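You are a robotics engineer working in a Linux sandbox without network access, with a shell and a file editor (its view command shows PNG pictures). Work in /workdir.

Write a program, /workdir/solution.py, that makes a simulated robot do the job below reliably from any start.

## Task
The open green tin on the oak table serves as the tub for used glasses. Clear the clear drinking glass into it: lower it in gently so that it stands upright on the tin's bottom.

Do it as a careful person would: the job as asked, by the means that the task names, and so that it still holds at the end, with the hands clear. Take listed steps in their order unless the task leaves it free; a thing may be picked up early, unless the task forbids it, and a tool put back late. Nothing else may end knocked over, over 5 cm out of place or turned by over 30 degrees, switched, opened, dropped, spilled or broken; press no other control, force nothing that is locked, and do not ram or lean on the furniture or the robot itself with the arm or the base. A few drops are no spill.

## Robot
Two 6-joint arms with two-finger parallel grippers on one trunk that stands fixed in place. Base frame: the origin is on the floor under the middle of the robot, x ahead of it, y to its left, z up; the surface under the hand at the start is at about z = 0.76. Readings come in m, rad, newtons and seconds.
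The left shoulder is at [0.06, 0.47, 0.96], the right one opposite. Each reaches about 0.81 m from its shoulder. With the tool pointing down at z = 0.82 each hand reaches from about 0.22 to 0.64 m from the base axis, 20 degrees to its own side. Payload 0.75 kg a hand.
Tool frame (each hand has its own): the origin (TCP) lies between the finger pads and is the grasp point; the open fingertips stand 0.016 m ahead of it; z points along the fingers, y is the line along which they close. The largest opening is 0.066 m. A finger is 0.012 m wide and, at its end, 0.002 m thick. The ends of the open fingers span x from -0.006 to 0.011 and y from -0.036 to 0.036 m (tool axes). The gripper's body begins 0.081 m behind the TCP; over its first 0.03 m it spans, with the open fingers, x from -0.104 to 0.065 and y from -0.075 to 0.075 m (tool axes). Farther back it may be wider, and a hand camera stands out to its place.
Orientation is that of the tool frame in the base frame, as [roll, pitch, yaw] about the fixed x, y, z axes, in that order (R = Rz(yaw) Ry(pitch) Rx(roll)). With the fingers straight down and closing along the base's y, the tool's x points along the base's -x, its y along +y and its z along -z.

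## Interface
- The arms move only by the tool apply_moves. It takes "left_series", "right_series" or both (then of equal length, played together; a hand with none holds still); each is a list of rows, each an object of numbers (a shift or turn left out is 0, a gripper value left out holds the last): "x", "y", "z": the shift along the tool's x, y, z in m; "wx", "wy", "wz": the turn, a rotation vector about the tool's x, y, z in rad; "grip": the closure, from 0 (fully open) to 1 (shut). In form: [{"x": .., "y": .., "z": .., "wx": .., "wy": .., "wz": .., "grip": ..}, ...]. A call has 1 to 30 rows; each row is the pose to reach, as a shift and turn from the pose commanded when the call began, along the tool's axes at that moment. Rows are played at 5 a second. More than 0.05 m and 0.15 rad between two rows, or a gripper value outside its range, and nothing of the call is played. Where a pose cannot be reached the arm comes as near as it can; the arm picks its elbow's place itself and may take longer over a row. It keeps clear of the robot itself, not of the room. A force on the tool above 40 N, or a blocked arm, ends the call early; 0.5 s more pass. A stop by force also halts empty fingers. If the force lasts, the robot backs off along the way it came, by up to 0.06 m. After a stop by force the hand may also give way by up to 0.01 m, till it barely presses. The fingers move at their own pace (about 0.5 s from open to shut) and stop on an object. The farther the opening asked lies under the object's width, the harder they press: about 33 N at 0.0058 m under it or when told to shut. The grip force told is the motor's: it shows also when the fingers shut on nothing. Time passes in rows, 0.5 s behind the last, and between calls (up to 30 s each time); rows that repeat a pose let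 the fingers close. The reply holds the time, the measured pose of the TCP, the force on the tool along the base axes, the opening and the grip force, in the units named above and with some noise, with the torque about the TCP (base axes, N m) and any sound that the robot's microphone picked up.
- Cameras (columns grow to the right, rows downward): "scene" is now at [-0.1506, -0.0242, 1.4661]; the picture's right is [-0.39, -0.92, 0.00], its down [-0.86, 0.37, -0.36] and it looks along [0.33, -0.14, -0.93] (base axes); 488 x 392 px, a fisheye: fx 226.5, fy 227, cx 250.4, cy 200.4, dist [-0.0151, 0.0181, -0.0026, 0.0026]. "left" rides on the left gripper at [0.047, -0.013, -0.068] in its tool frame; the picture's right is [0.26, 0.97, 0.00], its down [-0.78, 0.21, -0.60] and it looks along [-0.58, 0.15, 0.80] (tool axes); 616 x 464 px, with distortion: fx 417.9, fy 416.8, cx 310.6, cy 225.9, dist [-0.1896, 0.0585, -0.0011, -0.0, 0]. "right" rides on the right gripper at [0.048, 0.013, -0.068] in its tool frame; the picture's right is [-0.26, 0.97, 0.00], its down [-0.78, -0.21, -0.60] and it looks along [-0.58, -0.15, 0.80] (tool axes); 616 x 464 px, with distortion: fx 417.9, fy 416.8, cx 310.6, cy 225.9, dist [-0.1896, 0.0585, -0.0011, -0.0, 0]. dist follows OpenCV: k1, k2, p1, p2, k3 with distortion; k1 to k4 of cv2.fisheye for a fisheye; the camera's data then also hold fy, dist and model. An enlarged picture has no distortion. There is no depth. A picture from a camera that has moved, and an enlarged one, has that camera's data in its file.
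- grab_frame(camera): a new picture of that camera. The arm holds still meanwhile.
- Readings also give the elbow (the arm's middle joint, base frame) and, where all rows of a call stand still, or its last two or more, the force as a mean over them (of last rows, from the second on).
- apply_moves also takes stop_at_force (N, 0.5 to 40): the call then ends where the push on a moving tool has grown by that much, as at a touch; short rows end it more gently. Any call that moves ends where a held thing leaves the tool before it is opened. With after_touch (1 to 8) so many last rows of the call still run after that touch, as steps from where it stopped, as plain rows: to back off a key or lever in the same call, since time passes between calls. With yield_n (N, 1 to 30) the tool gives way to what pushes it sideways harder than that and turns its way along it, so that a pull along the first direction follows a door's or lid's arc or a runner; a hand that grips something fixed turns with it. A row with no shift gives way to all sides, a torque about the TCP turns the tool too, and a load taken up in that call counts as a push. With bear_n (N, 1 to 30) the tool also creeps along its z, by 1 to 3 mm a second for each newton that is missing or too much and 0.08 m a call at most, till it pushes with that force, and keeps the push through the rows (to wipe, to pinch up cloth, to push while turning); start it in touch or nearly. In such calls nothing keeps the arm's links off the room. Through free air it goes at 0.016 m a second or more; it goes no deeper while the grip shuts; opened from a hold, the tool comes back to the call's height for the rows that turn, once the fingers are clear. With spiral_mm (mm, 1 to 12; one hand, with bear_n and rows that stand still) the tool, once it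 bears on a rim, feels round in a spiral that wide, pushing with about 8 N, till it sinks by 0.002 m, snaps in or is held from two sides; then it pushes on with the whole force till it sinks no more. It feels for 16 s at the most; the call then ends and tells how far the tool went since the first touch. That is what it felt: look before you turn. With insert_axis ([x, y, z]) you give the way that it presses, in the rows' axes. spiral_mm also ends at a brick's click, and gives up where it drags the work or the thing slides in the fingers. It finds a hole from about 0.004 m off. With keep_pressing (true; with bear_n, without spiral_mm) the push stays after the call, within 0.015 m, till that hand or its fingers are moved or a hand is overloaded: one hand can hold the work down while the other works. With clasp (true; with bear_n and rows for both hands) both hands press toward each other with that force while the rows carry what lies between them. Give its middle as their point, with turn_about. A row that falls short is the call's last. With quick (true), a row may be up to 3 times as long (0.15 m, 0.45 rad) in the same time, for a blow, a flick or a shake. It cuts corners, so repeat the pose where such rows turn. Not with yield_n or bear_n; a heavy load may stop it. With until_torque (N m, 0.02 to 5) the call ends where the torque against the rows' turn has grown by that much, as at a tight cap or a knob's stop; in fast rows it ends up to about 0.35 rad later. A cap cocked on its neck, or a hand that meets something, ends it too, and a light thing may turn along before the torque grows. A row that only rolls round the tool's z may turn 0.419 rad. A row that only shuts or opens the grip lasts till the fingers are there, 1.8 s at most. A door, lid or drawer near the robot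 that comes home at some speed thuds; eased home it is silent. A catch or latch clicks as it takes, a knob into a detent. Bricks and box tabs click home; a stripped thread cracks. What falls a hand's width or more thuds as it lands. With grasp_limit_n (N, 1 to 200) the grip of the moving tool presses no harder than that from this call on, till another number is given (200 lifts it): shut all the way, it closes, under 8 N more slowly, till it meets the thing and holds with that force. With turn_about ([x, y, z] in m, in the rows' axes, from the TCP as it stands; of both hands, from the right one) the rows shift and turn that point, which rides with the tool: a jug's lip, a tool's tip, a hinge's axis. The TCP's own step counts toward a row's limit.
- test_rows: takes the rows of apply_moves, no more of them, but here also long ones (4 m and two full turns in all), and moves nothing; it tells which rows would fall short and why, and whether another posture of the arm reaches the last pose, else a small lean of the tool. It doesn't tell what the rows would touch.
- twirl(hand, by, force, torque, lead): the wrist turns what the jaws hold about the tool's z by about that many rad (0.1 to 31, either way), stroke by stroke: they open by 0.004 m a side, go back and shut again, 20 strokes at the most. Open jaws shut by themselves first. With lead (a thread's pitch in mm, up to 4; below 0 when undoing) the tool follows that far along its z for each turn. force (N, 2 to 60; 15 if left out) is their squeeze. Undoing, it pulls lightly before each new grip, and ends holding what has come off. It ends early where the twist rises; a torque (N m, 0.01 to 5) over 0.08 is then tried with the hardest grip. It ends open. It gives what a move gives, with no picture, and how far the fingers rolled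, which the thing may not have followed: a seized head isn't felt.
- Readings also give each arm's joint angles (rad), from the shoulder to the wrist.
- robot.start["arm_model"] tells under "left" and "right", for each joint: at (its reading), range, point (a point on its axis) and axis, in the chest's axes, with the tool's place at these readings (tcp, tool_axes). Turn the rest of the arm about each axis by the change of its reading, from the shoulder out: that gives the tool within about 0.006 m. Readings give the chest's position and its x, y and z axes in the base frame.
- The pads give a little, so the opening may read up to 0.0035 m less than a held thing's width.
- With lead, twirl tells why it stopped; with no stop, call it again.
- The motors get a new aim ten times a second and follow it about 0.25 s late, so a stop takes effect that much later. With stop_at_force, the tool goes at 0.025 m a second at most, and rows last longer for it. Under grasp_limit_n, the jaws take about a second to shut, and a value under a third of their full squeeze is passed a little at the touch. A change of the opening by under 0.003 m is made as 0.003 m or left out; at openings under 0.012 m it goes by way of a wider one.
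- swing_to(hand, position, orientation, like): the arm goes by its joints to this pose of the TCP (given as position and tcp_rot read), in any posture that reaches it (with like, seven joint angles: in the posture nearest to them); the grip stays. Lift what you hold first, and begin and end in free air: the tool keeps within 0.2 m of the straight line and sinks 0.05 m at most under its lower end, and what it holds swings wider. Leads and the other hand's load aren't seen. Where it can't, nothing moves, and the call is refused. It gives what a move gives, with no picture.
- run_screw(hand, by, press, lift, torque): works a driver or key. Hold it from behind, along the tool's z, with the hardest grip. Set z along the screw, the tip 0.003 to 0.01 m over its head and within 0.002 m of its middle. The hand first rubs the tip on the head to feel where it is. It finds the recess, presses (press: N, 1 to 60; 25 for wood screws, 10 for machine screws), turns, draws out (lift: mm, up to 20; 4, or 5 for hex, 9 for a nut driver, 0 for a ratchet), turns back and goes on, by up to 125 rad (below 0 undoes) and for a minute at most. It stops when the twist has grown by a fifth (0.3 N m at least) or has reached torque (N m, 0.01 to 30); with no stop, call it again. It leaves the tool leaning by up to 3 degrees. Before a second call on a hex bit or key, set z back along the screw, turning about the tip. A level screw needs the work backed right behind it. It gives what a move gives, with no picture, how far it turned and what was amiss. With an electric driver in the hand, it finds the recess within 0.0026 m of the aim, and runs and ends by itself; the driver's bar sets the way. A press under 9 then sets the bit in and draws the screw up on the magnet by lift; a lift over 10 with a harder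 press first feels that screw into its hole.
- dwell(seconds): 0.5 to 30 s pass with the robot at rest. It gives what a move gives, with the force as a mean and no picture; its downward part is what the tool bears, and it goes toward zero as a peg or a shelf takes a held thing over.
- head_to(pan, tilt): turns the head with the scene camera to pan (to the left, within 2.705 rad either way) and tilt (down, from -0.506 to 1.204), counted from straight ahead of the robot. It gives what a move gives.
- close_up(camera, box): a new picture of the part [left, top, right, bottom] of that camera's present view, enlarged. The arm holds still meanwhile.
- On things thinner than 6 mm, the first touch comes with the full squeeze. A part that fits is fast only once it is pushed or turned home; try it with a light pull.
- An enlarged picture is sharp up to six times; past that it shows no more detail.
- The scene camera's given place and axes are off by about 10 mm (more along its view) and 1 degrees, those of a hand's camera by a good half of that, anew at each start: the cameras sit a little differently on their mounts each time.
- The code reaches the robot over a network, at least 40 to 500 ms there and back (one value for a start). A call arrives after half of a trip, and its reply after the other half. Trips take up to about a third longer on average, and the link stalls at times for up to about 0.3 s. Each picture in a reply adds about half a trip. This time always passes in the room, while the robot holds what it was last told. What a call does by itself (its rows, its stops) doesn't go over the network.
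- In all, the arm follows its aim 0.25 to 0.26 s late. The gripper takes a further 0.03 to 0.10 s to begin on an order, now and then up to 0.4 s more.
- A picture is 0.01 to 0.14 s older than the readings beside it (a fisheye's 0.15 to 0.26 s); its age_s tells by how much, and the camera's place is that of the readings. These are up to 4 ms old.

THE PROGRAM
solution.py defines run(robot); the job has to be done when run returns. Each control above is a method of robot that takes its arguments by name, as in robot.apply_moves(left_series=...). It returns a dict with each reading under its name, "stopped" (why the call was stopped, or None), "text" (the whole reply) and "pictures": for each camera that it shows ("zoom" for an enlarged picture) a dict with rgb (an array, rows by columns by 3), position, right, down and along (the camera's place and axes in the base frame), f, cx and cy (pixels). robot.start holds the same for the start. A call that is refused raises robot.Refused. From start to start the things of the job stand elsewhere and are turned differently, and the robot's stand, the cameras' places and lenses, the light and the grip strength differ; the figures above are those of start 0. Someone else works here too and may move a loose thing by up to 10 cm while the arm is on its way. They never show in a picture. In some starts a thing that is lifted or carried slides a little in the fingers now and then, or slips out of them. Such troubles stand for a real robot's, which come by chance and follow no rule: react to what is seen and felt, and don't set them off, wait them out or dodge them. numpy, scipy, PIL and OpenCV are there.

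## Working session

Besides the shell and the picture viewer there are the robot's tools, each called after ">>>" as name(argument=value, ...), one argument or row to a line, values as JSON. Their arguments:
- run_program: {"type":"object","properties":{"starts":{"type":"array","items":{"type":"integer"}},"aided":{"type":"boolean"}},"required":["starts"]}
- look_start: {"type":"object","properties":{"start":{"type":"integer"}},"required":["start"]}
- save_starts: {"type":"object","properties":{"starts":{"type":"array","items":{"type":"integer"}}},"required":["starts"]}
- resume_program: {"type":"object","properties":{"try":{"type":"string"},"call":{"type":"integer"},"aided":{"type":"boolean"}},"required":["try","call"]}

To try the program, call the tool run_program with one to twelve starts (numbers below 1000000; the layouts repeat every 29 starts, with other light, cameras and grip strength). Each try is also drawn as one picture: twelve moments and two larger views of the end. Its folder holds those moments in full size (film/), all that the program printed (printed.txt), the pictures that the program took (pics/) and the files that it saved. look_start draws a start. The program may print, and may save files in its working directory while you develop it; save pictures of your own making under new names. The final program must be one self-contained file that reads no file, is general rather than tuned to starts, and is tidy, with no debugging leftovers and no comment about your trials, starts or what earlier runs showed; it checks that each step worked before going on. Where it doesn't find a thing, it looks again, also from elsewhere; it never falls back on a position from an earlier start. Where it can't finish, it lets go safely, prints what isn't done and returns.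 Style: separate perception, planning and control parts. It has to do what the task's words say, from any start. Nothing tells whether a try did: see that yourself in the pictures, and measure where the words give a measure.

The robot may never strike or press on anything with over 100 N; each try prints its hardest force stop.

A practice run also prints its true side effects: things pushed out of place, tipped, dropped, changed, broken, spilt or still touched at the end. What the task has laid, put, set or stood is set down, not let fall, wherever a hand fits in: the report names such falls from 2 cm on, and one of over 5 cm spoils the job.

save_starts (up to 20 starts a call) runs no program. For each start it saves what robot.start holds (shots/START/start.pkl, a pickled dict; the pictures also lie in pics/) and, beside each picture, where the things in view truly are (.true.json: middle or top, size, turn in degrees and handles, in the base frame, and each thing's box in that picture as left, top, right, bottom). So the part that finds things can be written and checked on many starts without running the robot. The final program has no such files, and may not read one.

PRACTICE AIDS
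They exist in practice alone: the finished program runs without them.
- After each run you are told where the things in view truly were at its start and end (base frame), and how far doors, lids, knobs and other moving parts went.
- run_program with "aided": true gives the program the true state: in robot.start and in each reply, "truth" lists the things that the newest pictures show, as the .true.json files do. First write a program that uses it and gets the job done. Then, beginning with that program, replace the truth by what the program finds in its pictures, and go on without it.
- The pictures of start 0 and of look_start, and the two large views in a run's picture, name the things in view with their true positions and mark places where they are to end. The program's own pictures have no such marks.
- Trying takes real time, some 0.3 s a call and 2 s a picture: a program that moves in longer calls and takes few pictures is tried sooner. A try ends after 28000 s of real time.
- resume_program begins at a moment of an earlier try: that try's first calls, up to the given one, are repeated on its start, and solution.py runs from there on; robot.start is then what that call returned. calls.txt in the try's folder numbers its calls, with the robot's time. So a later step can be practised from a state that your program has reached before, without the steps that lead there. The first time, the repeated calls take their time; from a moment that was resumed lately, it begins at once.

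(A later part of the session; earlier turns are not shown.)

```bash
cd /workdir && cat src/d_control.py
```

```text
# ------------------------------------------------------------------- control

class Setback(Exception):
    """A step did not work out; the job goes on from a fresh look."""


class Impasse(Setback):
    """A full search has shown no way to go on; two in a row end the job."""


class Link:
    """The robot's calls, and its newest readings."""

    def __init__(self, robot):
        self.robot = robot
        self.readings = robot.start

    def call(self, name, **arguments):
        try:
            reply = getattr(self.robot, name)(**arguments)
        except self.robot.Refused as refusal:
            raise Setback(f"{name} was refused: {refusal}") from refusal
        if "time_s" in reply:
            self.readings = reply
        return reply

    def picture(self, camera):
        return self.call("grab_frame", camera=camera)["pictures"][camera]


class Arm:
    """One arm. Its joints are soft, so every move is reckoned from the measured pose."""

    TOUCH = 4.0             # N beyond the friction, at which a lowered glass stands
    OBSTACLE = 11.0         # N, more than the friction ever reads

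    def __init__(self, link, hand):
        self.link, self.hand = link, hand
        self.skew = np.eye(3)               # the read orientation, in the true tool axes
        self.camera_offset = np.zeros(3)
        self.fingers_seen = 0.35            # how clearly they showed for that offset

    def reading(self, name):
        return self.link.readings[f"{self.hand}_{name}"]

    @property
    def pose(self):
        return Pose(np.array(self.reading("position")),
                    Rotation.from_euler("xyz", self.reading("tcp_rot")).as_matrix())

    @property
    def true_pose(self):
        return self.pose.skewed(self.skew.T)

    @property
    def pinching(self):
        return 0.001 < self.reading("finger_gap") < 0.016 and self.reading("grip_force") > 5.0

    @property
    def bearing_down(self):
        """The force with which the arm presses down, taken across its length, where friction shows least."""
        span = self.pose.wrist - SHOULDERS[self.hand]
        across = unit(np.cross(np.cross(span, UP), span))
        return across @ self.reading("contact_force")

    def reachable(self, pose, limit=FULL_STRETCH):
        return within_reach(self.hand, pose, limit, self.skew, GLASS_HEIGHT * self.pinching)

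    def eased(self, goal):
        """The goal, moved out a little if a nearly straight arm has to lift without turning its elbow.

        The friction of a straightening elbow offsets that of the rising shoulder in the force reading.
        """
        now, then = self.pose, goal.skewed(self.skew)
        growth = stretch(self.hand, then) - stretch(self.hand, now)
        lifting = then.wrist[2] - now.wrist[2] > (-0.01 if self.bearing_down < -6.0 else 0.008)
        if lifting and stretch(self.hand, now) > EASY_STRETCH and -0.015 < growth < 0.003:
            return goal.shifted((0.003 - growth) * unit(then.wrist - SHOULDERS[self.hand]))
        return goal

    def play(self, rows):
        """Returns why the rows were stopped, if they were."""
        laden = self.pinching and "grip" not in rows[-1]
        stopped = self.link.call("apply_moves", **{f"{self.hand}_series": rows})["stopped"]
        if laden and not self.pinching:
            raise Setback("the glass slipped out of the fingers")
        return stopped

    def set_opening(self, *openings, shift=np.zeros(3)):
        row = dict(zip("xyz", map(float, self.pose.rotation.T @ shift)))
        self.play([{**row, "grip": 1.0 - opening / FULL_OPENING} for opening in openings])

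    def missing(self, pose):
        """The shift and turn from the measured pose to another, in the tool's axes."""
        now = self.pose
        turn = Rotation.from_matrix(now.rotation.T @ pose.rotation).as_rotvec()
        return now.rotation.T @ (pose.position - now.position), turn

    def follow(self, poses):
        """Play the poses, reckoned from the measured one; returns why they were stopped, if they were."""
        names = ("x", "y", "z", "wx", "wy", "wz")
        return self.play([dict(zip(names, map(float, np.concatenate(self.missing(pose))))) for pose in poses])

    def step(self, goal, speed):
        """One move, without regard to where the arm ends up."""
        return self.follow(path(self.pose, goal.skewed(self.skew), speed))

    @property
    def slack(self):
        """How far the command has to rise before the shoulder follows."""
        return np.interp(self.bearing_down, [-11.0, 3.0], [0.0, 0.036])

    def draw_in(self):
        """Take the standing glass's weight, and slide it to where the arm can raise it.

        The slide is one brisk row, since a slowly bending elbow would trip the force stop.
        """
        for _ in range(4):
            now = self.pose
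            excess = stretch(self.hand, now) - (EASY_STRETCH - 0.005)
            if excess < 0.003:
                return
            taut = now.shifted(self.slack * UP)
            inward = unit(level(SHOULDERS[self.hand] - now.wrist))
            self.follow([taut, taut.shifted(min(excess + 0.008, 0.045) * inward + 0.004 * UP)])

    def hoist(self, z):
        """Straight up, with no other correction, which keeps the joints' friction balanced."""
        for _ in range(5):
            now = self.pose
            if now.position[2] > z - 0.012:
                return
            rise = z - now.position[2] + self.slack
            self.follow([now.shifted(up * UP) for up in np.linspace(0.0, rise, int(rise / 0.012) + 2)[1:]])
        raise Setback(f"the {self.hand} arm does not rise")

    def move(self, goal, speed, tolerance):
        """Move, and make up for what the joints lag, till the tool is at the goal or as near as it reaches."""
        goal = self.reachable(goal)
        for _ in range(6):
            aim = self.eased(goal)
            stopped = self.step(aim, speed)
            shift, turn = self.missing(aim.skewed(self.skew))
            if np.linalg.norm(shift) < tolerance and np.linalg.norm(turn) < 0.015 + 3.0 * tolerance:
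                return
            if stopped and stretch(self.hand, self.pose) < EASY_STRETCH:
                raise Setback(f"the {self.hand} arm was stopped: {stopped}")
            if self.bearing_down > self.OBSTACLE and goal.position[2] < self.pose.position[2]:
                break
        if np.linalg.norm(shift) > tolerance + 0.006:
            raise Setback(f"the {self.hand} arm does not get to its goal")

    def rise_to(self, z):
        if self.pose.position[2] < z - 0.015:
            now = self.true_pose
            self.move(Pose(at_height(now.position, z), now.rotation), 0.12, 0.015)

    def lower_to_touch(self, goal):
        """Sink in shrinking steps to a touch, or 0.02 past the goal; returns the height left to the goal."""
        friction = [3.0]
        for _ in range(60):
            before = self.pose.position[2]
            left = before - goal.position[2]
            limit = np.interp(left, [0.01, 0.025], [np.median(friction) + self.TOUCH, self.OBSTACLE])
            if left < -0.02 or self.bearing_down > limit:
                break
            drop = float(np.clip(0.22 * left, 0.003, 0.016))
            self.step(self.reachable(Pose(at_height(goal.position, before - drop), goal.rotation)), 0.04)
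            if before - self.pose.position[2] > 0.7 * drop and self.bearing_down > 0.0:
                friction.append(self.bearing_down)
        return self.pose.position[2] - goal.position[2]

    def view(self):
        """A picture from the hand's camera, whose place is calibrated on the open fingers."""
        picture = self.link.picture(self.hand)
        if self.reading("finger_gap") > FULL_OPENING - 0.001:
            offset, clarity = camera_offset(View(picture), self.pose)
            if clarity > self.fingers_seen:
                self.camera_offset, self.fingers_seen = offset, clarity
        return View(picture, self.pose.rotation @ self.camera_offset)

    def locate(self, circles, z):
        """The middle of the first circle that lies level at about that height, else None.

        The circle also tells how the hand truly leans.
        """
        for circle in filter(None, circles):
            centre, misread = straighten(circle, self.pose)
            if abs(centre[2] - z) < 0.025 and circle.normal[2] > np.cos(np.radians(12.0)):
                self.skew = self.pose.rotation.T @ misread @ self.pose.rotation
                return centre
        return None


class Head:
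    """The scene camera; shift brings what it sees in line with what the hands see."""

    def __init__(self, link):
        self.link = link
        self.shift = np.zeros(3)
        self.picture = None         # the wide view since the head last turned

    def turn(self, pan, tilt):
        self.link.call("head_to", pan=float(pan), tilt=float(tilt))
        self.picture = self.link.picture("scene")

    def face(self, point):
        sight = point - self.picture["position"]
        self.turn(np.arctan2(sight[1], sight[0]), np.arctan2(-sight[2], np.linalg.norm(level(sight))))

    def close_up(self, point, half):
        """An enlarged view of the surroundings of a point, or None if that is out of sight."""
        wide = View(self.picture, self.shift)
        size = np.array(wide.rgb.shape[1::-1])
        middle = wide.project(point)
        if np.any(middle < 20) or np.any(middle > size - 20):
            return None
        reach = np.clip(half * wide.pixels_per_metre(point), 38, 120)
        box = np.r_[np.maximum(middle - reach, 0), np.minimum(middle + reach, size - 1)]
        reply = self.link.call("close_up", camera="scene", box=[int(edge) for edge in box])
        return View(reply["pictures"]["zoom"], self.shift)

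    def tin_near(self, place, set_height=False):
        """The middle of the tin's rim; with set_height, its known height corrects the camera's."""
        view = self.close_up(place, 0.22)
        for candidate in tin_candidates(view, place, 0.14, 0.007) if view else []:
            rim = fit_tin(view, candidate, 0.015)
            if rim and abs(rim.centre[2] - place[2]) < 0.06:
                if set_height:
                    self.shift[2] += place[2] - rim.centre[2]
                    return at_height(rim.centre, place[2])
                return view.onto(rim.centre, place[2])
        return None

    def find_tin(self, pans):
        for pan in pans:
            self.turn(pan, 0.8)
            middle = np.array([0.3, 0.0, TABLE_Z + TIN_HEIGHT])
            for candidate in tin_candidates(View(self.picture, self.shift), middle, 1.1, 0.016):
                self.face(candidate)
                tin = self.tin_near(candidate, set_height=True)
                if tin is not None:
                    return tin
        return None

    def glass_near(self, place, half):
        view = self.close_up(place, half + 0.06)
        for rim in find_rims(view, place, half + 0.04, 0.015) if view else []:
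            if rim.support > 0.62 and -0.025 < rim.centre[2] - RIM_Z < 0.055:
                return view.onto(rim.centre, RIM_Z)
        return None

    def find_glass(self, tin, likely):
        """Search where it is likely to be, then all within the arms' reach, outward from the tin."""
        tiles = level_grid(at_height(tin, RIM_Z) + [0.0, 0.15, 0.0], 1.5, 0.3).reshape(-1, 3)
        tiles = tiles[(nearest_shoulder(tiles) < 0.95) & (tiles[:, 0] > 0.0)]
        tiles = sorted(tiles, key=lambda tile: apart(tile, tin))
        for tile in ([] if likely is None else [at_height(likely, RIM_Z)]) + tiles:
            glass = self.glass_near(tile, 0.18)
            if glass is not None and nearest_shoulder(glass) < 0.8:
                return glass
        return None

    def find_lying(self, likely):
        """The glass on its side, somewhere round the place where it last stood."""
        tiles = level_grid(at_height(likely, LYING_Z), 0.26, 0.26).reshape(-1, 3)
        views = ((self.close_up(tile, 0.24), tile) for tile in tiles)
        matches = (find_lying(view, tile, 0.14) for view, tile in views if view)
        return max(filter(None, matches), key=lambda match: match.support, default=None)


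class Job:
    ROUNDS = 12
    TRAVEL_Z = 0.99
    RESTS = (0.0, -0.5, 1.3)        # how far the idle arms turn inward, each leaving other parts in view

    def __init__(self, robot):
        link = Link(robot)
        self.arms = {hand: Arm(link, hand) for hand in SHOULDERS}
        self.head = Head(link)
        self.tin = self.glass = self.table = None
        self.aligned_to = None      # the hand by which the scene camera was last aligned
        self.pickup = None          # the pose in which the held glass was taken, and the way out of it
        self.last_try = None        # the last hold, and where the glass stood for it
        self.failed = Counter()     # fruitless tries, by hand and side
        self.lowered = False        # whether the last try set the glass down in the tin

    def do(self):
        """Work in rounds, each from a fresh look. Returns what is not done, or None."""
        trouble = "the glass is still outside the tin"
        for rounds_left in range(self.ROUNDS, -1, -1):
            try:
                if not self.survey():
                    self.right_glass()
                elif in_tin(self.glass, self.tin) and (self.lowered or not rounds_left):
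                    return None if self.lowered else "the glass fell into the tin"
                elif rounds_left:
                    self.carry_once()
            except Setback as setback:
                print(f"Setback: {setback}.")
                self.let_go()
                if isinstance(setback, Impasse) and isinstance(trouble, Impasse):
                    break
                trouble = setback
        with suppress(Setback):
            self.rest()
        return str(trouble)

    def rest(self, inward=0.0):
        for hand, arm in self.arms.items():
            if arm.pinching:
                raise Setback("the glass is still in the hand")
            goal = rest_pose(hand, inward)
            if np.linalg.norm(arm.pose.position - goal.position) > 0.04:
                arm.rise_to(self.TRAVEL_Z)
                arm.move(goal, 0.24, 0.03)
            if arm.reading("finger_gap") < FULL_OPENING - 0.002:
                arm.set_opening(FULL_OPENING)

    def survey(self):
        """Look for tin and glass, moving head and arms where they are hidden; tells whether the glass stands."""
        tin_seen = False
        for inward in self.RESTS:
            self.rest(inward)
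            tin = None if self.tin is None else self.head.tin_near(self.tin)
            if tin is None and not tin_seen:
                self.tin = tin = self.head.find_tin((0.0, 0.8, -0.8) if inward else (0.0,))
                self.aligned_to = None
            if tin is None:
                continue
            self.tin, tin_seen = tin, True
            glass = self.head.find_glass(tin, self.glass)
            if glass is not None:
                self.glass = glass
                return True
        if not tin_seen:
            raise Impasse("the tin is not to be seen")
        return False

    def find_lying(self):
        """The glass on its side, round the place where it last stood."""
        for inward in self.RESTS if self.table else ():
            self.rest(inward)
            lying = self.head.find_lying(self.glass)
            if lying:
                return lying
        raise Impasse("the glass is not to be seen")

    def see_lying(self, arm, expected):
        """The middle of the lying glass, as the hand sees it."""
        for distance in (0.24, 0.32):
            arm.move(looking_pose(arm.hand, expected.middle, distance, 0.0), 0.24, 0.02)
            seen = find_lying(arm.view(), expected.middle, 0.06)
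            if seen and np.cos(seen.azimuth - expected.azimuth) > 0.9:
                return seen.middle
        raise Setback("the hand does not see the glass lying there")

    def right_glass(self):
        """Push the glass from its side onto its foot; the next survey shows whether that worked."""
        lying = self.find_lying()
        print("The glass lies on its side.")
        track = righting_track(lying, self.table)
        push = None if track is None else plan_push(track, self.tin)
        if push is None:
            raise Impasse("the glass lies where it cannot be stood up")
        self.rest()
        arm = self.arms[push[0]]
        correction = self.see_lying(arm, lying) - lying.middle
        poses = [pose.shifted(correction) for pose in push[1]]
        arm.move(arm.reachable(poses[0].shifted(0.08 * UP), EASY_STRETCH), 0.12, 0.012)
        arm.set_opening(0.028)
        if arm.lower_to_touch(poses[0].shifted(0.012 * UP)) > 0.0:
            raise Setback("the fingers came down on something")
        arm.move(poses[0], 0.05, 0.004)         # from below, to take up the shoulder's slack
        arm.follow([pose.skewed(arm.skew) for pose in poses[1:]])
        self.glass, self.last_try = lying.middle, None

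    def plan(self):
        middle = at_height((self.glass + self.tin) / 2, TABLE_Z)
        view = self.head.close_up(middle, 0.38) or View(self.head.picture, self.head.shift)
        for tolerance in (1.0, 1.6, 2.5):
            self.table = map_table(view, middle, self.glass, tolerance)
            leg = plan_leg(self.glass, self.tin, self.table, self.failed)
            if leg.feasible:
                break
        return leg

    def carry_once(self):
        if self.last_try and apart(self.last_try[1], self.glass) < 0.03:
            self.failed[self.last_try[0].hand, self.last_try[0].side] += 1
        self.last_try, self.lowered = None, False
        leg = self.plan()
        if self.aligned_to != leg.last_hand:
            self.align_head(self.arms[leg.last_hand])
            if not self.survey():
                return
            leg = self.plan()
        if not leg.feasible:
            raise Setback("the glass or the tin is out of the arms' reach")
        self.last_try = leg.hold, self.glass
        hold, rim = self.pick(leg)
        if leg.spot is None:
            self.put_in_tin(hold, rim)
        else:
            self.put_on_table(hold, rim, leg.spot)

    def align_head(self, arm):
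        """See the tin with a hand and with the scene camera at once, and remove the difference."""
        arm.move(looking_pose(arm.hand, self.tin, 0.34, np.radians(20.0)), 0.24, 0.02)
        view = arm.view()
        rims = (fit_tin(view, place, 0.08) for place in tin_candidates(view, self.tin, 0.16, 0.007))
        by_hand = arm.locate(rims, self.tin[2])
        by_head = self.head.tin_near(self.tin)
        if by_hand is None or by_head is None or apart(by_hand, by_head) > 0.09:
            raise Setback("the hand and the scene camera do not see the tin alike")
        self.head.shift += level(by_hand - by_head)
        self.tin, self.aligned_to = by_head + level(by_hand - by_head), arm.hand

    def see_rim(self, arm, expected, half):
        rim = arm.locate(find_rims(arm.view(), expected, half, 0.08), RIM_Z)
        if rim is None or apart(rim, expected) > 0.045:
            raise Setback("the glass is no longer where it was seen")
        return rim + 0.001 * UP

    def pick(self, leg):
        """Pinch the glass; returns the hold taken and where the rim was."""
        arm = self.arms[leg.hold.hand]

        def suit(rim):
            target = self.tin if leg.spot is None else rim + leg.spot - self.glass
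            hold = leg.hold.refined(arm.skew, rim, target, leg.spot is None)
            return hold, hold.best_heading(rim, self.tin, False)[1]

        arm.move(looking_pose(arm.hand, self.glass, 0.23, max(leg.hold.lean - 0.4, 0.0)), 0.24, 0.02)
        rim = self.see_rim(arm, self.glass, 0.12)
        hold, heading = suit(rim)
        for _ in range(3):
            arm.move(hold.near_look(rim, heading), 0.12, 0.005)
            before, rim = rim, self.see_rim(arm, rim, 0.06)
            hold, heading = suit(rim)
            if np.linalg.norm(rim - before) < 0.01:
                break
        pinch, way_in = hold.pose(rim, heading), hold.approach(heading)
        if hold.lean > NEAR_LOOK_LEAN:      # the hand dips while the elbow bends
            arm.step(arm.reachable(pinch.shifted(way_in + 0.03 * UP)), 0.08)
        arm.move(pinch.shifted(way_in), 0.08, 0.006)
        arm.move(pinch.shifted(0.4 * way_in), 0.06, 0.004)
        arm.move(pinch, 0.04, 0.0025)
        arm.set_opening(0.03, 0.016, 0.0)
        if not arm.pinching:
            raise Setback("the fingers missed the glass's wall")
        self.pickup = arm.reachable(pinch), way_in
        return hold, rim

    def lift(self, arm, height):
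        """Raise the glass off its place and on to that height above it."""
        pinch = self.pickup[0]
        arm.draw_in()
        arm.hoist(pinch.position[2] + TABLE_LIFT)
        if height > TABLE_LIFT:
            raised = Pose(at_height(arm.pose.position, pinch.position[2] + height), pinch.rotation)
            arm.move(arm.reachable(raised, EASY_STRETCH + 0.005), 0.08, 0.008)

    def put_on_table(self, hold, rim, spot):
        """Carry the glass toward the spot, as far as the arm reaches, and set it down."""
        arm, way = self.arms[hold.hand], level(spot - self.glass)
        for share in np.linspace(1.0, 0.0, 41):
            heading = hold.best_heading(rim + share * way, self.tin, True)[1]
            goal = hold.pose(rim + share * way, heading)
            if apart(arm.reachable(goal).position, goal.position) < GLASS_HEIGHT * SPARE_LEAN + 0.002:
                break
        self.lift(arm, TABLE_LIFT)
        arm.move(goal.shifted(TABLE_LIFT * UP), 0.1, 0.006)
        self.set_down(arm, goal, hold.approach(heading))
        self.glass = self.glass + share * way

    def put_in_tin(self, hold, rim):
        arm = self.arms[hold.hand]
        misread_height = rim[2] - RIM_Z - TIN_FLOOR * in_tin(self.glass, self.tin)
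        self.lift(arm, TIN_LIFT)
        seen = self.head.tin_near(self.tin)
        for _ in range(3):
            if seen is None:
                break
            self.tin = seen
            heading = hold.best_heading(self.tin, self.tin, True)[1]
            goal = hold.pose_in_tin(self.tin, heading).shifted(misread_height * UP)
            above = arm.reachable(goal.shifted((TIN_LIFT - TIN_FLOOR) * UP))
            if apart(above.position, goal.position) + hold.tin_setback > 0.04:
                raise Setback("the tin is out of this hold's reach")
            arm.move(above, 0.12, 0.006)
            seen = self.head.tin_near(self.tin)
            if seen is not None and apart(seen, self.tin) < 0.015:
                self.set_down(arm, goal, hold.approach(heading))
                self.glass = self.tin
                return
        raise Setback("the tin is not to be seen where it was")

    def set_down(self, arm, goal, way_out):
        """Lower the glass till it stands, open, and draw the fingers out of it."""
        if not -0.02 < arm.lower_to_touch(goal) < 0.05:
            raise Setback("the glass did not come to stand at the height expected")
        arm.set_opening(0.014, 0.042, shift=0.005 * UP)
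        if arm.pinching:
            raise Setback("the fingers did not open")
        self.pickup, self.lowered = None, in_tin(goal.position, self.tin)
        arm.move(arm.true_pose.shifted(way_out + 0.01 * UP), 0.06, 0.012)

    def let_go(self):
        """Stand a glass that is still held back where it was taken, and free the fingers."""
        for arm in self.arms.values():
            if arm.pinching and self.pickup:
                pinch, way_out = self.pickup
                with suppress(Setback):
                    if apart(arm.pose.position, pinch.position) > 0.04:
                        high = pinch.shifted(TIN_LIFT * UP)
                        arm.rise_to(high.position[2])
                        arm.move(high, 0.1, 0.008)
                with suppress(Setback):
                    below = at_height(arm.pose.position, pinch.position[2])
                    self.set_down(arm, Pose(below, pinch.rotation), way_out)
            if not arm.pinching and arm.reading("finger_gap") < 0.03:
                with suppress(Setback):
                    arm.set_opening(0.042)


def run(robot):
    undone = Job(robot).do()
    if undone:
        print(f"Not done: the glass was not lowered to stand in the tin ({undone}).")
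    else:
        print("Done: the glass stands upright in the tin.")
```

```bash
cd /workdir && cat src/b_perception.py
```

```text
# ---------------------------------------------------------------- perception

class View:
    """A picture with its camera; shift corrects the camera's given place."""

    def __init__(self, picture, shift=0.0):
        self.data = picture
        self.position = np.asarray(picture["position"], float) + shift
        self.axes = np.array([picture["right"], picture["down"], picture["along"]], float)
        self.rgb = cv2.GaussianBlur(np.asarray(picture["rgb"], np.float32), (0, 0), 0.6)
        total = self.rgb.sum(axis=2) + 24.0
        red, green, blue = np.moveaxis(self.rgb, 2, 0) / total
        self.brightness = np.log(total)
        self.greenness = green - np.maximum(red, blue)
        self.glare = np.clip((self.rgb[..., 0] - 230.0) / 20.0, 0.0, 1.0)
        yellow = (red + green) / 2 - blue
        self.yellowness = yellow + self.glare * np.maximum(np.minimum(0.8 * yellow, 0.13 - yellow), 0.0)  # unbleached
        self.redness = red - green

    def project(self, points):
        """The pixels (column, row) of points; far outside for those out of sight."""
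        x, y, z = np.moveaxis((points - self.position) @ self.axes.T, -1, 0)
        model, k = self.data.get("model"), self.data.get("dist")
        off_axis = np.hypot(x, y) + 1e-9
        angle = np.arctan2(off_axis, z)
        if model == "fisheye":
            scale = angle * np.polyval([k[3], k[2], k[1], k[0], 1.0], angle ** 2) / off_axis
            a, b = x * scale, y * scale
            hidden = angle > 1.5
        else:
            a, b = x / np.maximum(z, 1e-6), y / np.maximum(z, 1e-6)
            hidden = angle > 1.35
            if model is not None:
                r2 = a * a + b * b
                scale = np.polyval([k[4], k[1], k[0], 1.0], r2)
                a, b = (a * scale + 2 * k[2] * a * b + k[3] * (r2 + 2 * a * a),
                        b * scale + 2 * k[3] * a * b + k[2] * (r2 + 2 * b * b))
                hidden = angle > 1.0
        pixels = np.stack([self.data["cx"] + self.data["f"] * a,
                           self.data["cy"] + self.data.get("fy", self.data["f"]) * b], axis=-1)
        return np.where(hidden[..., None], -1e4, pixels)

    @staticmethod
    def sample(image, pixels):
        """The image's values at the pixels; NaN outside."""
        return ndimage.map_coordinates(image, [pixels[..., 1], pixels[..., 0]], order=1, cval=np.nan)

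    def onto(self, point, z):
        """Where the line of sight through a point has the height z."""
        sight = point - self.position
        return self.position + sight * (z - self.position[2]) / sight[2]

    def pixels_per_metre(self, point):
        step = 0.001 * unit(np.cross(point - self.position, UP))
        return np.linalg.norm(self.project(point + step) - self.project(point)) / 0.001

    def rectify(self, image, grid):
        """The image as seen on a level grid of points."""
        cell = np.linalg.norm(grid[1, 0] - grid[0, 0])
        blur = 0.4 * cell * self.pixels_per_metre(grid[len(grid) // 2, grid.shape[1] // 2])
        if blur > 0.5:
            image = cv2.GaussianBlur(image, (0, 0), min(blur, 3.0))
        return self.sample(image, self.project(grid))


@dataclass
class Circle:
    centre: np.ndarray
    normal: np.ndarray
    support: float          # the share of the circle that the picture confirms


def level_grid(centre, half, cell):
    steps = np.arange(-half, half + cell / 2, cell)
    x, y = np.meshgrid(steps, steps, indexing="ij")
    return np.dstack([x, y, np.zeros_like(x)]) + centre


def peaks(score, spacing, count):
    """The indices of the highest local maxima of a map."""
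    found = np.argwhere((score == ndimage.maximum_filter(score, spacing)) & (score > 0))
    return [tuple(index) for index in found[np.argsort(-score[tuple(found.T)])[:count]]]


def dark_line(view, pixels, step, scale):
    """Along each profile, how much darker a rim-wide band is than both its sides."""
    band = 0.0026 * scale / step
    profile = ndimage.gaussian_filter1d(view.sample(view.brightness, pixels), max(0.3 * band, 0.5), axis=1)
    side = int(round(band + 1.2 / step))
    padded = np.pad(profile, ((0, 0), (side, side)), constant_values=np.nan)
    return (np.minimum(padded[:, :-2 * side], padded[:, 2 * side:]) - profile) / 0.09


def grey_to_colour(view, pixels, step, scale):
    """Along each profile, the step from the tin's grey inside to its paint or the oak."""
    profile = view.sample(view.yellowness, pixels)
    return ndimage.gaussian_filter1d(profile, 1.2 / step, axis=1, order=1) * (3.0 / step) / 0.03


def fit_circle(view, detector, centre, radius, windows, tilt_sigma):
    """Fit a nearly level circle of known radius to where the detector exceeds 1."""
    spokes = bearing(np.linspace(0, 2 * np.pi, 90, endpoint=False))
    tangents = np.cross(UP, spokes)
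    prior = np.array([0.05, 0.05, 0.03, tilt_sigma, tilt_sigma])
    step = 0.5

    def outline(change, turned=0.0):
        tilt = Rotation.from_rotvec([change[3], change[4], 0.0])
        return view.project(centre + change[:3] + radius * tilt.apply(spokes + turned * tangents))

    change = np.zeros(5)
    for window in windows:
        pixels = outline(change)
        along = outline(change, 0.01) - pixels
        outward = np.stack([along[:, 1], -along[:, 0]], axis=1)
        outward /= np.linalg.norm(outward, axis=1, keepdims=True) + 1e-9
        outward *= np.sign(np.median(np.sum(outward * (pixels - view.project(centre + change[:3])), axis=1)))
        scale = np.clip(view.pixels_per_metre(centre + change[:3]), 100.0, 8000.0)
        width = max(window * scale, 1.5)
        offsets = np.arange(-1, 1, step / (width + 0.006 * scale + 6)) * (width + 0.006 * scale + 6)
        response = np.nan_to_num(detector(view, pixels[:, None] + offsets[:, None] * outward[:, None], step, scale))
        response[:, np.abs(offsets) > width] = 0.0
        is_peak = (response == ndimage.maximum_filter1d(response, 3, axis=1)) & (response > 1.0)
        is_peak &= np.abs(offsets) < width - step
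        merit = is_peak * np.sqrt(np.abs(response)) * (1.0 - 0.5 * (offsets / width) ** 2)
        seen = is_peak.any(axis=1)
        if seen.sum() < 15:
            return None
        marks = pixels + offsets[merit.argmax(axis=1), None] * outward

        def misses(change):
            return np.sum((outline(change) - marks) * outward, axis=1)[seen]

        def residuals(change):
            spread = max(0.2 * width, 0.5)
            miss = misses(change) / spread
            return np.r_[np.sign(miss) * np.sqrt(np.log1p(miss ** 2)), change / prior]

        change = least_squares(residuals, change, x_scale=prior).x
    support = np.sum(np.abs(misses(change)) < max(0.0008 * scale, 1.0)) / len(spokes)
    normal = Rotation.from_rotvec([change[3], change[4], 0.0]).apply(UP)
    return Circle(centre + change[:3], normal, support)


def ring_candidates(view, around, half, count):
    """Places at the height of 'around' where a dark ring of the rim's size may lie."""
    cell, side = 0.002, 2.4
    grid = level_grid(around, half + 1.3 * RIM_RADIUS, cell)
    flat = view.rectify(view.brightness, grid).astype(np.float32)
    radii = RIM_RADIUS / cell * np.arange(0.84, 1.2, 0.05)
    votes = np.zeros((len(radii),) + flat.shape, np.float32)

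    def shifted(image, by, fill):
        matrix = np.float32([[1, 0, by[1]], [0, 1, by[0]]])
        return cv2.warpAffine(image, matrix, image.shape[::-1], borderValue=fill)

    for way in bearing(np.linspace(0, np.pi, 18, endpoint=False)):
        ridge = np.minimum(shifted(flat, side * way, np.nan), shifted(flat, -side * way, np.nan)) - flat
        ridge = cv2.dilate(np.clip(np.nan_to_num(ridge) - 0.02, 0.0, 0.12), np.ones((3, 3)))
        ridge -= cv2.blur(ridge, (15, 15))
        for vote, radius in zip(votes, radii):
            vote += shifted(ridge, radius * way, 0.0) + shifted(ridge, -radius * way, 0.0)
    places = []
    for index in peaks(votes.max(axis=0), 15, count):
        size = radii[votes[(slice(None),) + index].argmax()] * cell / RIM_RADIUS
        places.append(view.position + (grid[index] - view.position) / size)
    return places


def find_rims(view, around, half, tilt_sigma):
    """The dark rings near 'around' that may be the rim of the upright glass, best first."""
    rims = [fit_circle(view, dark_line, place, RIM_RADIUS, (0.007, 0.005, 0.003, 0.002), tilt_sigma)
            for place in ring_candidates(view, around, half, 4)]
    return sorted((rim for rim in rims if rim and rim.support > 0.5), key=lambda rim: -rim.support)


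@dataclass
class LyingGlass:
    middle: np.ndarray
    azimuth: float          # of the way from its foot to its mouth
    support: float          # how well the picture's edges follow its outline (up to 1)


def lying_outline(view, middles, azimuth):
    """Points on the foot, mouth and sides of a glass lying at each of the middles, and the edges' directions."""
    axis = unit(bearing(azimuth) + 0.05 * UP)
    spokes = bearing(np.linspace(0, 2 * np.pi, 20, endpoint=False)) @ turn_between(UP, axis).T
    heights = np.r_[np.repeat([0.0, FOOT_HEIGHT, GLASS_HEIGHT], 20), np.tile(np.linspace(0.02, 0.085, 10), 2)]
    radii = np.interp(heights, [FOOT_HEIGHT, GLASS_HEIGHT], [FOOT_RADIUS, RIM_RADIUS + 0.001])
    flank = unit(np.cross(middles - view.position, axis))[..., None, :] * np.repeat([[1.0], [-1.0]], 10, axis=0)
    outward = np.concatenate([np.broadcast_to(spokes, flank.shape)] * 3 + [flank], axis=-2)
    points = middles[..., None, :] + np.outer(heights - GLASS_HEIGHT / 2, axis) + radii[:, None] * outward
    return points, np.vstack([np.cross(axis, spokes)] * 3 + [np.tile(axis, (20, 1))])


def edges_on_oak(view, scale, blur):
    """The slope of edges with oak on both sides, at twice its angle, so that a line's two flanks agree."""
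    rows, columns = np.gradient(view.brightness)
    doubled = (columns + 1j * rows) ** 2
    strength = ndimage.gaussian_filter(np.abs(doubled), blur * scale) + 0.012 ** 2
    tint = cv2.GaussianBlur(view.yellowness, (0, 0), 1.5)
    oak = ndimage.maximum_filter(tint > max(0.65 * np.percentile(tint, 75), 0.05), int(0.012 * scale))
    return ndimage.gaussian_filter(doubled, blur * scale) / strength * ndimage.minimum_filter(oak, int(0.024 * scale))


def outline_support(view, edges, middles, azimuth):
    """For each middle, how well the edges run along the outline of a glass lying there."""
    points, directions = lying_outline(view, middles, azimuth)
    pixels = view.project(points)
    along = np.angle((view.project(points + 0.001 * directions) - pixels) @ [1, 1j])
    return np.nan_to_num(-view.sample(edges, pixels) * np.exp(-2j * along)).real.mean(axis=-1)


def find_lying(view, around, half):
    """The best match near 'around' for the glass on its side, or None."""
    grid, azimuths = level_grid(at_height(around, LYING_Z), half, 0.008), np.radians(np.arange(0, 360, 15))
    rough, sharp = (edges_on_oak(view, view.pixels_per_metre(around), blur) for blur in (0.003, 0.0012))
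    matches = []
    for index in peaks(np.array([outline_support(view, rough, grid, azimuth) for azimuth in azimuths]), 3, 8):
        middle, azimuth = grid[index[1:]], azimuths[index[0]]
        for cell in (0.003, 0.0012):
            near, turns = level_grid(middle, 2 * cell, cell), azimuth + 25.0 * cell * np.arange(-2, 3)
            support = np.array([outline_support(view, sharp, near, turn) for turn in turns])
            best = np.unravel_index(support.argmax(), support.shape)
            middle, azimuth = near[best[1:]], turns[best[0]]
        if support.max() > 0.37:
            matches.append(LyingGlass(middle, azimuth, support.max()))
    return max(matches, key=lambda match: match.support, default=None)


def tin_candidates(view, around, half, cell):
    """Places where a green wall stands below an evenly grey opening of the tin's size, best first."""
    grid = level_grid(around, half, cell)
    green = np.clip((view.greenness - 0.03) / 0.03, 0.0, 1.0)
    toward = level(view.position - grid)
    facing = np.arctan2(toward[..., 1], toward[..., 0])

    def pixels(angles, radii, depths):
        return np.array([view.project(grid + TIN_RADIUS * r * bearing(facing + a) - TIN_HEIGHT * d * UP)
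                         for a in angles for r in radii for d in depths])

    all_round = np.linspace(0, 2 * np.pi, 10, endpoint=False)
    wall = view.sample(green, pixels(np.linspace(-0.9, 0.9, 7), [1.0], [0.2, 0.5, 0.8]))
    inside, beyond = pixels(all_round, [0.5, 0.9], [0.0]), pixels(all_round, [1.15], [0.0])
    tint = np.nan_to_num(view.sample(view.yellowness, inside), nan=1.0)
    grey = np.minimum(np.percentile(tint, 30, axis=0), 0.09)      # as the light of the day shows it
    opening = np.clip((grey + 0.05 - tint) / 0.025, 0.0, 1.0) * (1.0 - np.nan_to_num(view.sample(green, inside)))
    outline = np.clip((np.nan_to_num(view.sample(view.yellowness, beyond)) - grey - 0.02) / 0.03, 0.0, 1.0)
    score = np.sqrt(np.nan_to_num(wall, nan=0.15).mean(axis=0)) * opening.mean(axis=0)
    score *= 0.2 + 0.8 * outline.mean(axis=0)
    return [grid[index] for index in peaks(score, int(0.1 / cell), 3) if score[index] > 0.15]


def fit_tin(view, place, tilt_sigma):
    """The tin's rim, starting from a place within about 2 cm of it."""
    rim = fit_circle(view, grey_to_colour, place, TIN_RADIUS, (0.025, 0.015, 0.008, 0.004, 0.003), tilt_sigma)
    return rim if rim and rim.support > 0.4 else None


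def finger_outline():
    """Points on the open fingers' outline in the tool frame, and their edges' directions."""
    far, near = (np.array([PAD_X + x, FULL_OPENING / 2, TIP_Z]) for x in (-0.005, 0.005))
    back = near + [0.0, 0.001, 0.0]
    corners = [(far + 0.025 * np.array([-0.17, 0.0, -1.0]), far), (far, near),
               (back, back + 0.017 * np.array([0.247, 0.30, -1.0]))]
    shares = np.linspace(0.1, 0.9, 8)[:, None]
    points = np.vstack([a + shares * (b - a) for a, b in corners])
    edges = np.repeat([unit(b - a) for a, b in corners], len(shares), axis=0)
    return np.vstack([points, points * [1, -1, 1]]), np.vstack([edges, -edges * [1, -1, 1]])


def camera_offset(view, pose):
    """Where a hand camera truly sits against its given place (tool axes), from its open fingers.

    Returns the offset and how clearly the fingers showed (0 to 1).
    """
    points, edges = finger_outline()
    points = pose.position + points @ pose.rotation.T
    along = view.project(points + 0.001 * edges @ pose.rotation.T) - view.project(points)
    outward = unit(np.stack([along[:, 1], -along[:, 0]], axis=1))
    offset = np.zeros(3)
    for cell, reach, margin in ((0.0015, 12, 5.0), (0.0004, 5, 1.5)):
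        steps = np.arange(-reach, reach + 1) * cell
        trials = offset + np.stack(np.meshgrid(steps, steps, 1.6 * steps), axis=-1).reshape(-1, 3) @ view.axes
        pixels = view.project(points - trials[:, None])
        inside, outside = (view.sample(view.brightness, pixels + way * margin * outward) for way in (-1, 1))
        contrast = np.clip(np.nan_to_num(outside - inside) / 0.8, 0.0, 1.0).mean(axis=1)
        offset = trials[contrast >= 0.99 * contrast.max()].mean(axis=0)
    return pose.rotation.T @ offset, contrast.max()


def straighten(circle, pose):
    """Correct a level circle seen by a hand for that hand's unread tilt.

    Returns the circle's centre, and the rotation from true to read orientations.
    """
    misread = turn_between(UP, circle.normal)
    return pose.position + misread.T @ (circle.centre - pose.position), misread


@dataclass
class TableMap:
    points: np.ndarray      # a level grid on the table top
    clearance: np.ndarray   # each point's distance to the nearest edge or thing

    def at(self, places):
        cell = self.points[1, 0, 0] - self.points[0, 0, 0]
        index = (places - self.points[0, 0])[..., :2] / cell
        return ndimage.map_coordinates(self.clearance, np.moveaxis(index, -1, 0), order=1)


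def map_table(view, around, glass, tolerance):
    """The bare stretch of table top on which the glass stands; more tolerance passes over fainter marks."""
    cell = 0.004
    grid = level_grid(at_height(around, TABLE_Z), 0.36, cell)
    light, yellow, red, glare = (view.rectify(image, grid)
                                 for image in (view.brightness, view.yellowness, view.redness, view.glare))
    with np.errstate(invalid="ignore"):
        oak = (apart(grid, glass) < 0.13) & (yellow > 0.05) & (red > -0.01)
        if not oak.any():
            return TableMap(grid, np.zeros(oak.shape))
        light = np.minimum(light - np.median(light[oak]), 0.2)      # sunlight makes no edge
        bleached = (glare > 0.25) & (yellow > 0.05)
        if np.sum(oak & ~bleached) > 50:
            oak &= ~bleached
        tints = np.array([(yellow - np.median(yellow[oak])) / 0.055, (red - np.median(red[oak])) / 0.035])
        bare = np.where(bleached, tints, np.abs(tints)).max(axis=0) < tolerance
        edge = np.where(apart(grid, glass) < 0.075, 0.2, 0.09 * np.sqrt(tolerance))     # the glass has a shadow
        bare &= (light > -0.7) & (np.hypot(*np.gradient(light)) < edge)
    for height in np.linspace(0.0, GLASS_HEIGHT, 8):
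        behind = view.onto(at_height(glass, TABLE_Z + height), TABLE_Z)
        bare |= apart(grid, behind) < GLASS_RADIUS * (1.0 + 0.5 * height / GLASS_HEIGHT)
    specks, count = ndimage.label(~bare, np.ones((3, 3)))
    bare |= (np.bincount(specks.ravel(), minlength=count + 1) < 12)[specks]
    clearance = ndimage.distance_transform_edt(np.pad(bare, 1))[1:-1, 1:-1] * cell - cell / 2
    parts, _ = ndimage.label(clearance > 0.025)
    own = parts.flat[apart(grid, glass).argmin()]
    return TableMap(grid, np.where((parts == own) & (own > 0), clearance, 0.0))
```

```bash
cd /workdir && cat src/z_debug.py; cat summ.py; cat relay.py; ls runs | tail -20; ls runs/036* | head -30
```

```text
# ======== development logging (not part of the solution) ========
import pickle as _pk, builtins as _b, traceback as _tb
np.set_printoptions(precision=3,suppress=True,linewidth=200)
_f=open('out.txt','w'); _g=open('moves.txt','w'); _LOG=[]; _T={}; _J={}
def print(*a): _f.write(' '.join(map(str,a))+'\n'); _f.flush()
_call=Link.call
def _logged(self,name,**k):
    r=_call(self,name,**k)
    tr={t['name']:t for t in r.get('truth',[])}
    if r.get('pictures'):
        _T.update(tr); _J['seen']='tumbler' in tr
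        _LOG.append(dict(name=name,args=k,pics={c:{a:b for a,b in p.items() if a!='rgb'} for c,p in r['pictures'].items()},truth=tr,st={a:b for a,b in self.readings.items() if a not in('pictures','truth','text')},tag=_J.get('tag'),shift=_J['job'].head.shift.copy()))
    if r.get('stopped'): print('  STOPPED',name,r['stopped'][:150])
    for l in r['text'].split('\n'):
        if not l.startswith(('left_','right_','chest','head pan','time_s','taken','left joints','right joints','stops so','stopped in')) and 'times;' not in l: print('  NOTE',l[:200])
    if 'time_s' in r:
        for h in SHOULDERS:
            _J['fmax']=max(_J.get('fmax',0),np.linalg.norm(r[h+'_contact_force']))
            if h+'_series' in k:
                a=_J['job'].arms[h]; p=a.pose; rad=unit(level(p.wrist-SHOULDERS[h])); F=np.array(r[h+'_contact_force']); row=k[h+'_series'][-1]
                d=p.rotation@np.array([row.get(c,0) for c in 'xyz'])
                _g.write(f"{r['time_s']} {h} {_J.get('tag')} str {stretch(h,p):.3f} cmd r {d@rad*1000:.0f} z {d[2]*1000:.0f} pos {_mm(p.position)} Fr {F@rad:.1f} Fz {F[2]:.1f} |F| {np.linalg.norm(F):.1f} Fb {a.bearing_down:.1f} gap {r[h+'_finger_gap']} gf {r[h+'_grip_force']} {'STOP' if r['stopped'] else ''}\n"); _g.flush()
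    return r
Link.call=_logged
def _true(n,dz): return np.array(_T[n]['centre'])+dz*UP if n in _T else np.full(3,np.nan)
def _mm(v): return None if v is None else np.round(np.asarray(v)*1000).astype(int) if np.all(np.isfinite(v)) else '?'
def _rep(arm,tag):
    if _J['aided']: arm.link.picture(arm.hand)
    g=_T.get('tumbler',{}); p=arm.true_pose
    print(f" {tag} t{arm.link.readings['time_s']} gap {arm.reading('finger_gap')} F {arm.bearing_down:.1f} tcp",_mm(p.position),'str %.3f'%stretch(arm.hand,arm.pose),*(('| glass',_mm(g['centre']),'tilt',g['tilt'],'foot',g['foot_top_z'][0],'intool',_mm(p.rotation.T@(np.array(g['centre'])-p.position))) if g else ()))
def _wrap(cls,name,before=None,after=None):
    f=getattr(cls,name)
    def g(self,*a,**k):
        _J['tag']=name
        if before: before(self,*a)
        r=f(self,*a,**k)
        if after: after(self,r,*a)
        return r
    setattr(cls,name,g)
_wrap(Job,'survey',after=lambda s,r:print('survey t',s.head.link.readings['time_s'],'glass',_mm(s.glass),'err',_mm(s.glass-_true('tumbler',.046)),'tin',_mm(s.tin),'err',_mm(s.tin-_true('games tin',.043)),'tilt',_T.get('tumbler',{}).get('tilt')) if r else print('survey: no upright glass t',s.head.link.readings['time_s'],_T.get('tumbler',{}).get('centre'),_T.get('tumbler',{}).get('tilt')))
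_wrap(Head,'find_lying',after=lambda s,r,l:print('  lying',None if r is None else (_mm(r.middle),round(np.degrees(r.azimuth)),round(r.support,2)),'truth',_T.get('tumbler',{}).get('centre'),_T.get('tumbler',{}).get('yaw')))
_wrap(Job,'right_glass',after=lambda s,r:print('pushed t',s.head.link.readings['time_s']))
_wrap(Job,'plan',after=lambda s,r:print('plan',r.hold.hand,round(np.degrees(r.hold.lean),1),r.hold.side,_mm(r.spot),r.last_hand))
_wrap(Job,'align_head',after=lambda s,r,a:print('align shift',_mm(s.head.shift),'tin err',_mm(s.tin-_true('games tin',.043))))
_wrap(Arm,'locate',after=lambda s,r,c,z:print('  locate',_mm(r),'err',None if r is None else _mm(r-(_true('tumbler',.046) if z==RIM_Z else _true('games tin',.043))),'skew',np.degrees(Rotation.from_matrix(s.skew).as_rotvec()).round(1),'off',_mm(s.camera_offset),round(float(s.fingers_seen),2)))
_wrap(Head,'tin_near',after=lambda s,r,p:print('  tin_near err',None if r is None else _mm(r-_true('games tin',.043))) if r is None or _J['job'].pickup else None)
_wrap(Arm,'set_opening',before=lambda s,*a:_rep(s,'preclose') if a[-1]==0 else None,after=lambda s,r,*a:_rep(s,'closed') if a[-1]==0 else None)
_wrap(Job,'lift',after=lambda s,r,a,z:_rep(a,'lifted'))
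_wrap(Job,'pick',after=lambda s,r,p:print('  hold lean %.1f'%np.degrees(r[0].lean)))
_wrap(Arm,'lower_to_touch',before=lambda s,g:_rep(s,'over'),after=lambda s,r,g:_rep(s,'touch left %.4f'%r))
_wrap(Job,'set_down',after=lambda s,r,a,g,w:_rep(a,'released'))
_wrap(Job,'let_go',before=lambda s:(s.head.link.picture('scene'),print('  truth',_T.get('tumbler'))) if _J['aided'] else None)
_init=Job.__init__
def _i(self,robot): _J['job']=self; _init(self,robot)
Job.__init__=_i
_run=run
def run(robot):
    _J['aided']='truth' in robot.start
    try: _run(robot)
    except Exception: print(_tb.format_exc()); raise
    finally:
        print('fmax %.0f'%_J.get('fmax',0),'END',_T.get('tumbler',{}).get('centre'),_T.get('tumbler',{}).get('tilt'),_T.get('games tin',{}).get('centre'))
        _pk.dump(_LOG,open('log.pkl','wb'))
import sys,glob,re
for d in sorted(glob.glob(f'runs/{sys.argv[1]}_*'),key=lambda d:int(d.split('start')[1])):
    t=open(d+'/out.txt').read().split('\n')
    plans=[l[5:].split(' [')[0].replace(' None','').rsplit(' ',1)[0] if 'None' in l else l[5:].split(' [')[0]+'>T' for l in t if l.startswith('plan')]
    plans=[p for i,p in enumerate(plans) if i or len(plans)==1]
    print(d[5:],'|',' ; '.join(plans),'|',[l[:4] for l in t if l.startswith(('Done','Not done'))],[l for l in t if l.startswith('fmax')][0][:7],'stops',sum('STOPPED' in l for l in t))
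    for l in t:
        if l.startswith(('Setback','While','Traceback','  NOTE')) or 'tin_near err None' in l: print('     ',l[:130])
    for i,l in enumerate(t):
        if l.startswith(' closed') and 'intool' in l:
            seq=[re.search(r'tilt (\d+).*intool \[(.*)\]',x) for x in t[i:i+8] if x.startswith((' closed',' lifted',' over',' touch')) and 'intool' in x][:4]
            print('      hold',' > '.join(f"{m[1]}deg({','.join(m[2].split())})" for m in seq))
import sys,glob,re,numpy as np
from sol import SHOULDERS,unit,level,UP
V=lambda s:np.array(s.split(),float)
for d in sorted(sum([glob.glob(f'runs/{r}_*') for r in sys.argv[1:]],[])):
    spot=None
    for l in open(d+'/out.txt'):
        if l.startswith('survey'):
            m=re.findall(r'\[([^\]]*)\]',l); err=V(m[1]) if len(m)>3 else np.zeros(3); tin=V(m[2])-V(m[3]) if len(m)>3 else None
        if l.startswith('plan'):
            w=l.split(); hand=w[1]; side=w[3]; lean=w[2]; m=re.search(r'\[(.*)\]',l); spot=V(m[1])-err if m else tin; kind='table' if m else 'tin'; over=None
        if l.startswith('  hold lean'): lean=l.split()[-1]
        if l.startswith('Setback'): spot=None
        if l.startswith(' touch') and 'glass' in l: over=re.search(r'str (\S+) \| glass \[(.*?)\] tilt (\d+)',l)
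        if l.startswith(' released') and spot is not None and over and 'glass' in l:
            g=V(re.search(r'glass \[(.*?)\]',l)[1]); a=unit(level(spot/1000-SHOULDERS[hand])); o=int(side)*np.cross(UP,a); t=V(over[2])
            print(d[5:],kind,hand,lean,side,'str',over[1],'tilt',over[3],'touch err along %.0f out %.0f'%((t-spot)@a,(t-spot)@o),'| final along %.0f out %.0f'%((g-spot)@a,(g-spot)@o), g[:2])
035_start335
035_start336
035_start337
035_start338
035_start339
035_start340
035_start341
035_start342
036_start343
036_start344
036_start345
036_start346
036_start347
036_start350
036_start352
036_start353
036_start362
036_start363
036_start379
036_start391
runs/036_start343:
calls.txt
film
film.png
pics
printed.txt
solution.py

runs/036_start344:
calls.txt
film
film.png
pics
printed.txt
solution.py

runs/036_start345:
calls.txt
film
film.png
pics
printed.txt
solution.py

runs/036_start346:
calls.txt
film
film.png
pics
printed.txt
```

```bash
cd /workdir && cat runs/036_start363/printed.txt; cat runs/036_start363/calls.txt | cut -c1-200 | head -150; ls runs/036_start363/pics | head -80
```

```text
Setback: the glass is no longer where it was seen.
Setback: the glass slipped out of the fingers.
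Setback: the glass slipped out of the fingers.
The glass lies on its side.
Setback: the glass lies where it cannot be stood up.
The glass lies on its side.
Setback: the glass lies where it cannot be stood up.
Not done: the glass was not lowered to stand in the tin (the glass lies where it cannot be stood up).
1 2.6 s apply_moves
2 5.0 s apply_moves
3 6.4 s head_to
4 6.6 s grab_frame
5 8.2 s head_to
6 8.4 s grab_frame
7 8.7 s close_up
8 9.1 s close_up
9 9.6 s close_up
10 12.8 s apply_moves
11 13.0 s grab_frame
12 13.5 s close_up
13 16.4 s apply_moves
14 16.7 s close_up
15 17.0 s close_up
16 17.6 s close_up
17 21.3 s apply_moves
18 21.6 s grab_frame
19 24.7 s apply_moves
20 25.6 s apply_moves
21 26.5 s apply_moves
22 27.4 s apply_moves
23 28.4 s apply_moves
24 28.6 s grab_frame
25 31.1 s apply_moves
26 35.0 s apply_moves
27 35.2 s close_up
28 35.6 s close_up
29 36.2 s close_up
30 40.4 s apply_moves
31 40.6 s grab_frame
32 43.1 s apply_moves
33 44.0 s apply_moves
34 44.2 s grab_frame
35 46.1 s apply_moves
36 47.0 s apply_moves
37 48.6 s apply_moves
38 50.1 s apply_moves
39 51.6 s apply_moves
40 53.4 s apply_moves
41 54.5 s apply_moves
42 55.9 s apply_moves
43 58.4 s apply_moves
44 59.7 s apply_moves
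45 60.8 s apply_moves
46 61.9 s apply_moves
47 63.1 s apply_moves
48 64.0 s apply_moves
49 64.9 s apply_moves
50 65.8 s apply_moves
51 66.7 s apply_moves
52 67.6 s apply_moves
53 68.5 s apply_moves
54 69.5 s apply_moves
55 70.4 s apply_moves
56 71.3 s apply_moves
57 72.2 s apply_moves
58 73.3 s apply_moves
59 74.2 s apply_moves
60 75.1 s apply_moves
61 76.0 s apply_moves
62 77.4 s apply_moves
63 79.8 s apply_moves
64 81.5 s apply_moves
65 83.7 s apply_moves
66 88.0 s apply_moves
67 89.1 s apply_moves
68 89.3 s close_up
69 89.7 s close_up
70 90.2 s close_up
71 94.2 s apply_moves
72 94.4 s grab_frame
73 97.1 s apply_moves
74 97.3 s grab_frame
75 99.0 s apply_moves
76 99.9 s apply_moves
77 101.0 s apply_moves
78 102.6 s apply_moves
79 103.7 s apply_moves
80 105.2 s apply_moves
81 106.7 s apply_moves
82 107.9 s apply_moves
83 109.0 s apply_moves
84 111.5 s apply_moves
85 115.7 s apply_moves
86 116.8 s apply_moves
87 117.0 s close_up
88 117.4 s close_up
89 117.9 s close_up
90 121.9 s apply_moves
91 122.1 s grab_frame
92 124.6 s apply_moves
93 124.8 s grab_frame
94 126.7 s apply_moves
95 127.6 s apply_moves
96 128.7 s apply_moves
97 130.4 s apply_moves
98 131.8 s apply_moves
99 133.5 s apply_moves
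100 135.4 s apply_moves
101 136.6 s apply_moves
102 138.0 s apply_moves
103 140.8 s apply_moves
104 142.0 s apply_moves
105 143.1 s apply_moves
106 147.2 s apply_moves
107 148.3 s apply_moves
108 148.6 s close_up
109 148.9 s close_up
110 149.4 s close_up
111 149.9 s close_up
112 150.4 s close_up
113 150.9 s close_up
114 151.4 s close_up
115 151.9 s close_up
116 152.5 s close_up
117 153.0 s close_up
118 153.5 s close_up
119 154.0 s close_up
120 154.5 s close_up
121 154.9 s close_up
122 155.4 s close_up
123 155.9 s close_up
124 156.4 s close_up
125 157.0 s close_up
126 157.6 s close_up
127 158.1 s close_up
128 158.6 s close_up
129 159.1 s close_up
130 159.6 s close_up
131 160.1 s close_up
132 160.7 s close_up
133 161.1 s close_up
134 163.6 s apply_moves
135 165.7 s apply_moves
136 165.9 s close_up
137 166.3 s close_up
138 166.8 s close_up
139 167.3 s close_up
140 167.8 s close_up
141 168.3 s close_up
142 168.9 s close_up
143 169.4 s close_up
144 169.9 s close_up
145 170.4 s close_up
146 170.9 s close_up
147 171.4 s close_up
148 171.9 s close_up
149 172.4 s close_up
150 173.0 s close_up
000_left.json
000_left.png
000_right.json
000_right.png
000_scene.json
000_scene.png
005_scene.json
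005_scene.png
007_scene.json
007_scene.png
008_zoom.json
008_zoom.png
009_zoom.json
009_zoom.png
010_zoom.json
010_zoom.png
012_left.json
012_left.png
013_zoom.json
013_zoom.png
016_zoom.json
016_zoom.png
017_zoom.json
017_zoom.png
018_zoom.json
018_zoom.png
021_right.json
021_right.png
028_right.json
028_right.png
032_zoom.json
032_zoom.png
033_zoom.json
033_zoom.png
034_zoom.json
034_zoom.png
037_right.json
037_right.png
040_right.json
040_right.png
082_zoom.json
082_zoom.png
083_zoom.json
083_zoom.png
084_zoom.json
084_zoom.png
087_left.json
087_left.png
089_left.json
089_left.png
105_zoom.json
105_zoom.png
106_zoom.json
106_zoom.png
107_zoom.json
107_zoom.png
110_left.json
110_left.png
113_left.json
113_left.png
131_zoom.json
131_zoom.png
132_zoom.json
132_zoom.png
133_zoom.json
133_zoom.png
134_zoom.json
134_zoom.png
135_zoom.json
135_zoom.png
136_zoom.json
136_zoom.png
137_zoom.json
137_zoom.png
138_zoom.json
138_zoom.png
139_zoom.json
139_zoom.png
140_zoom.json
140_zoom.png
```

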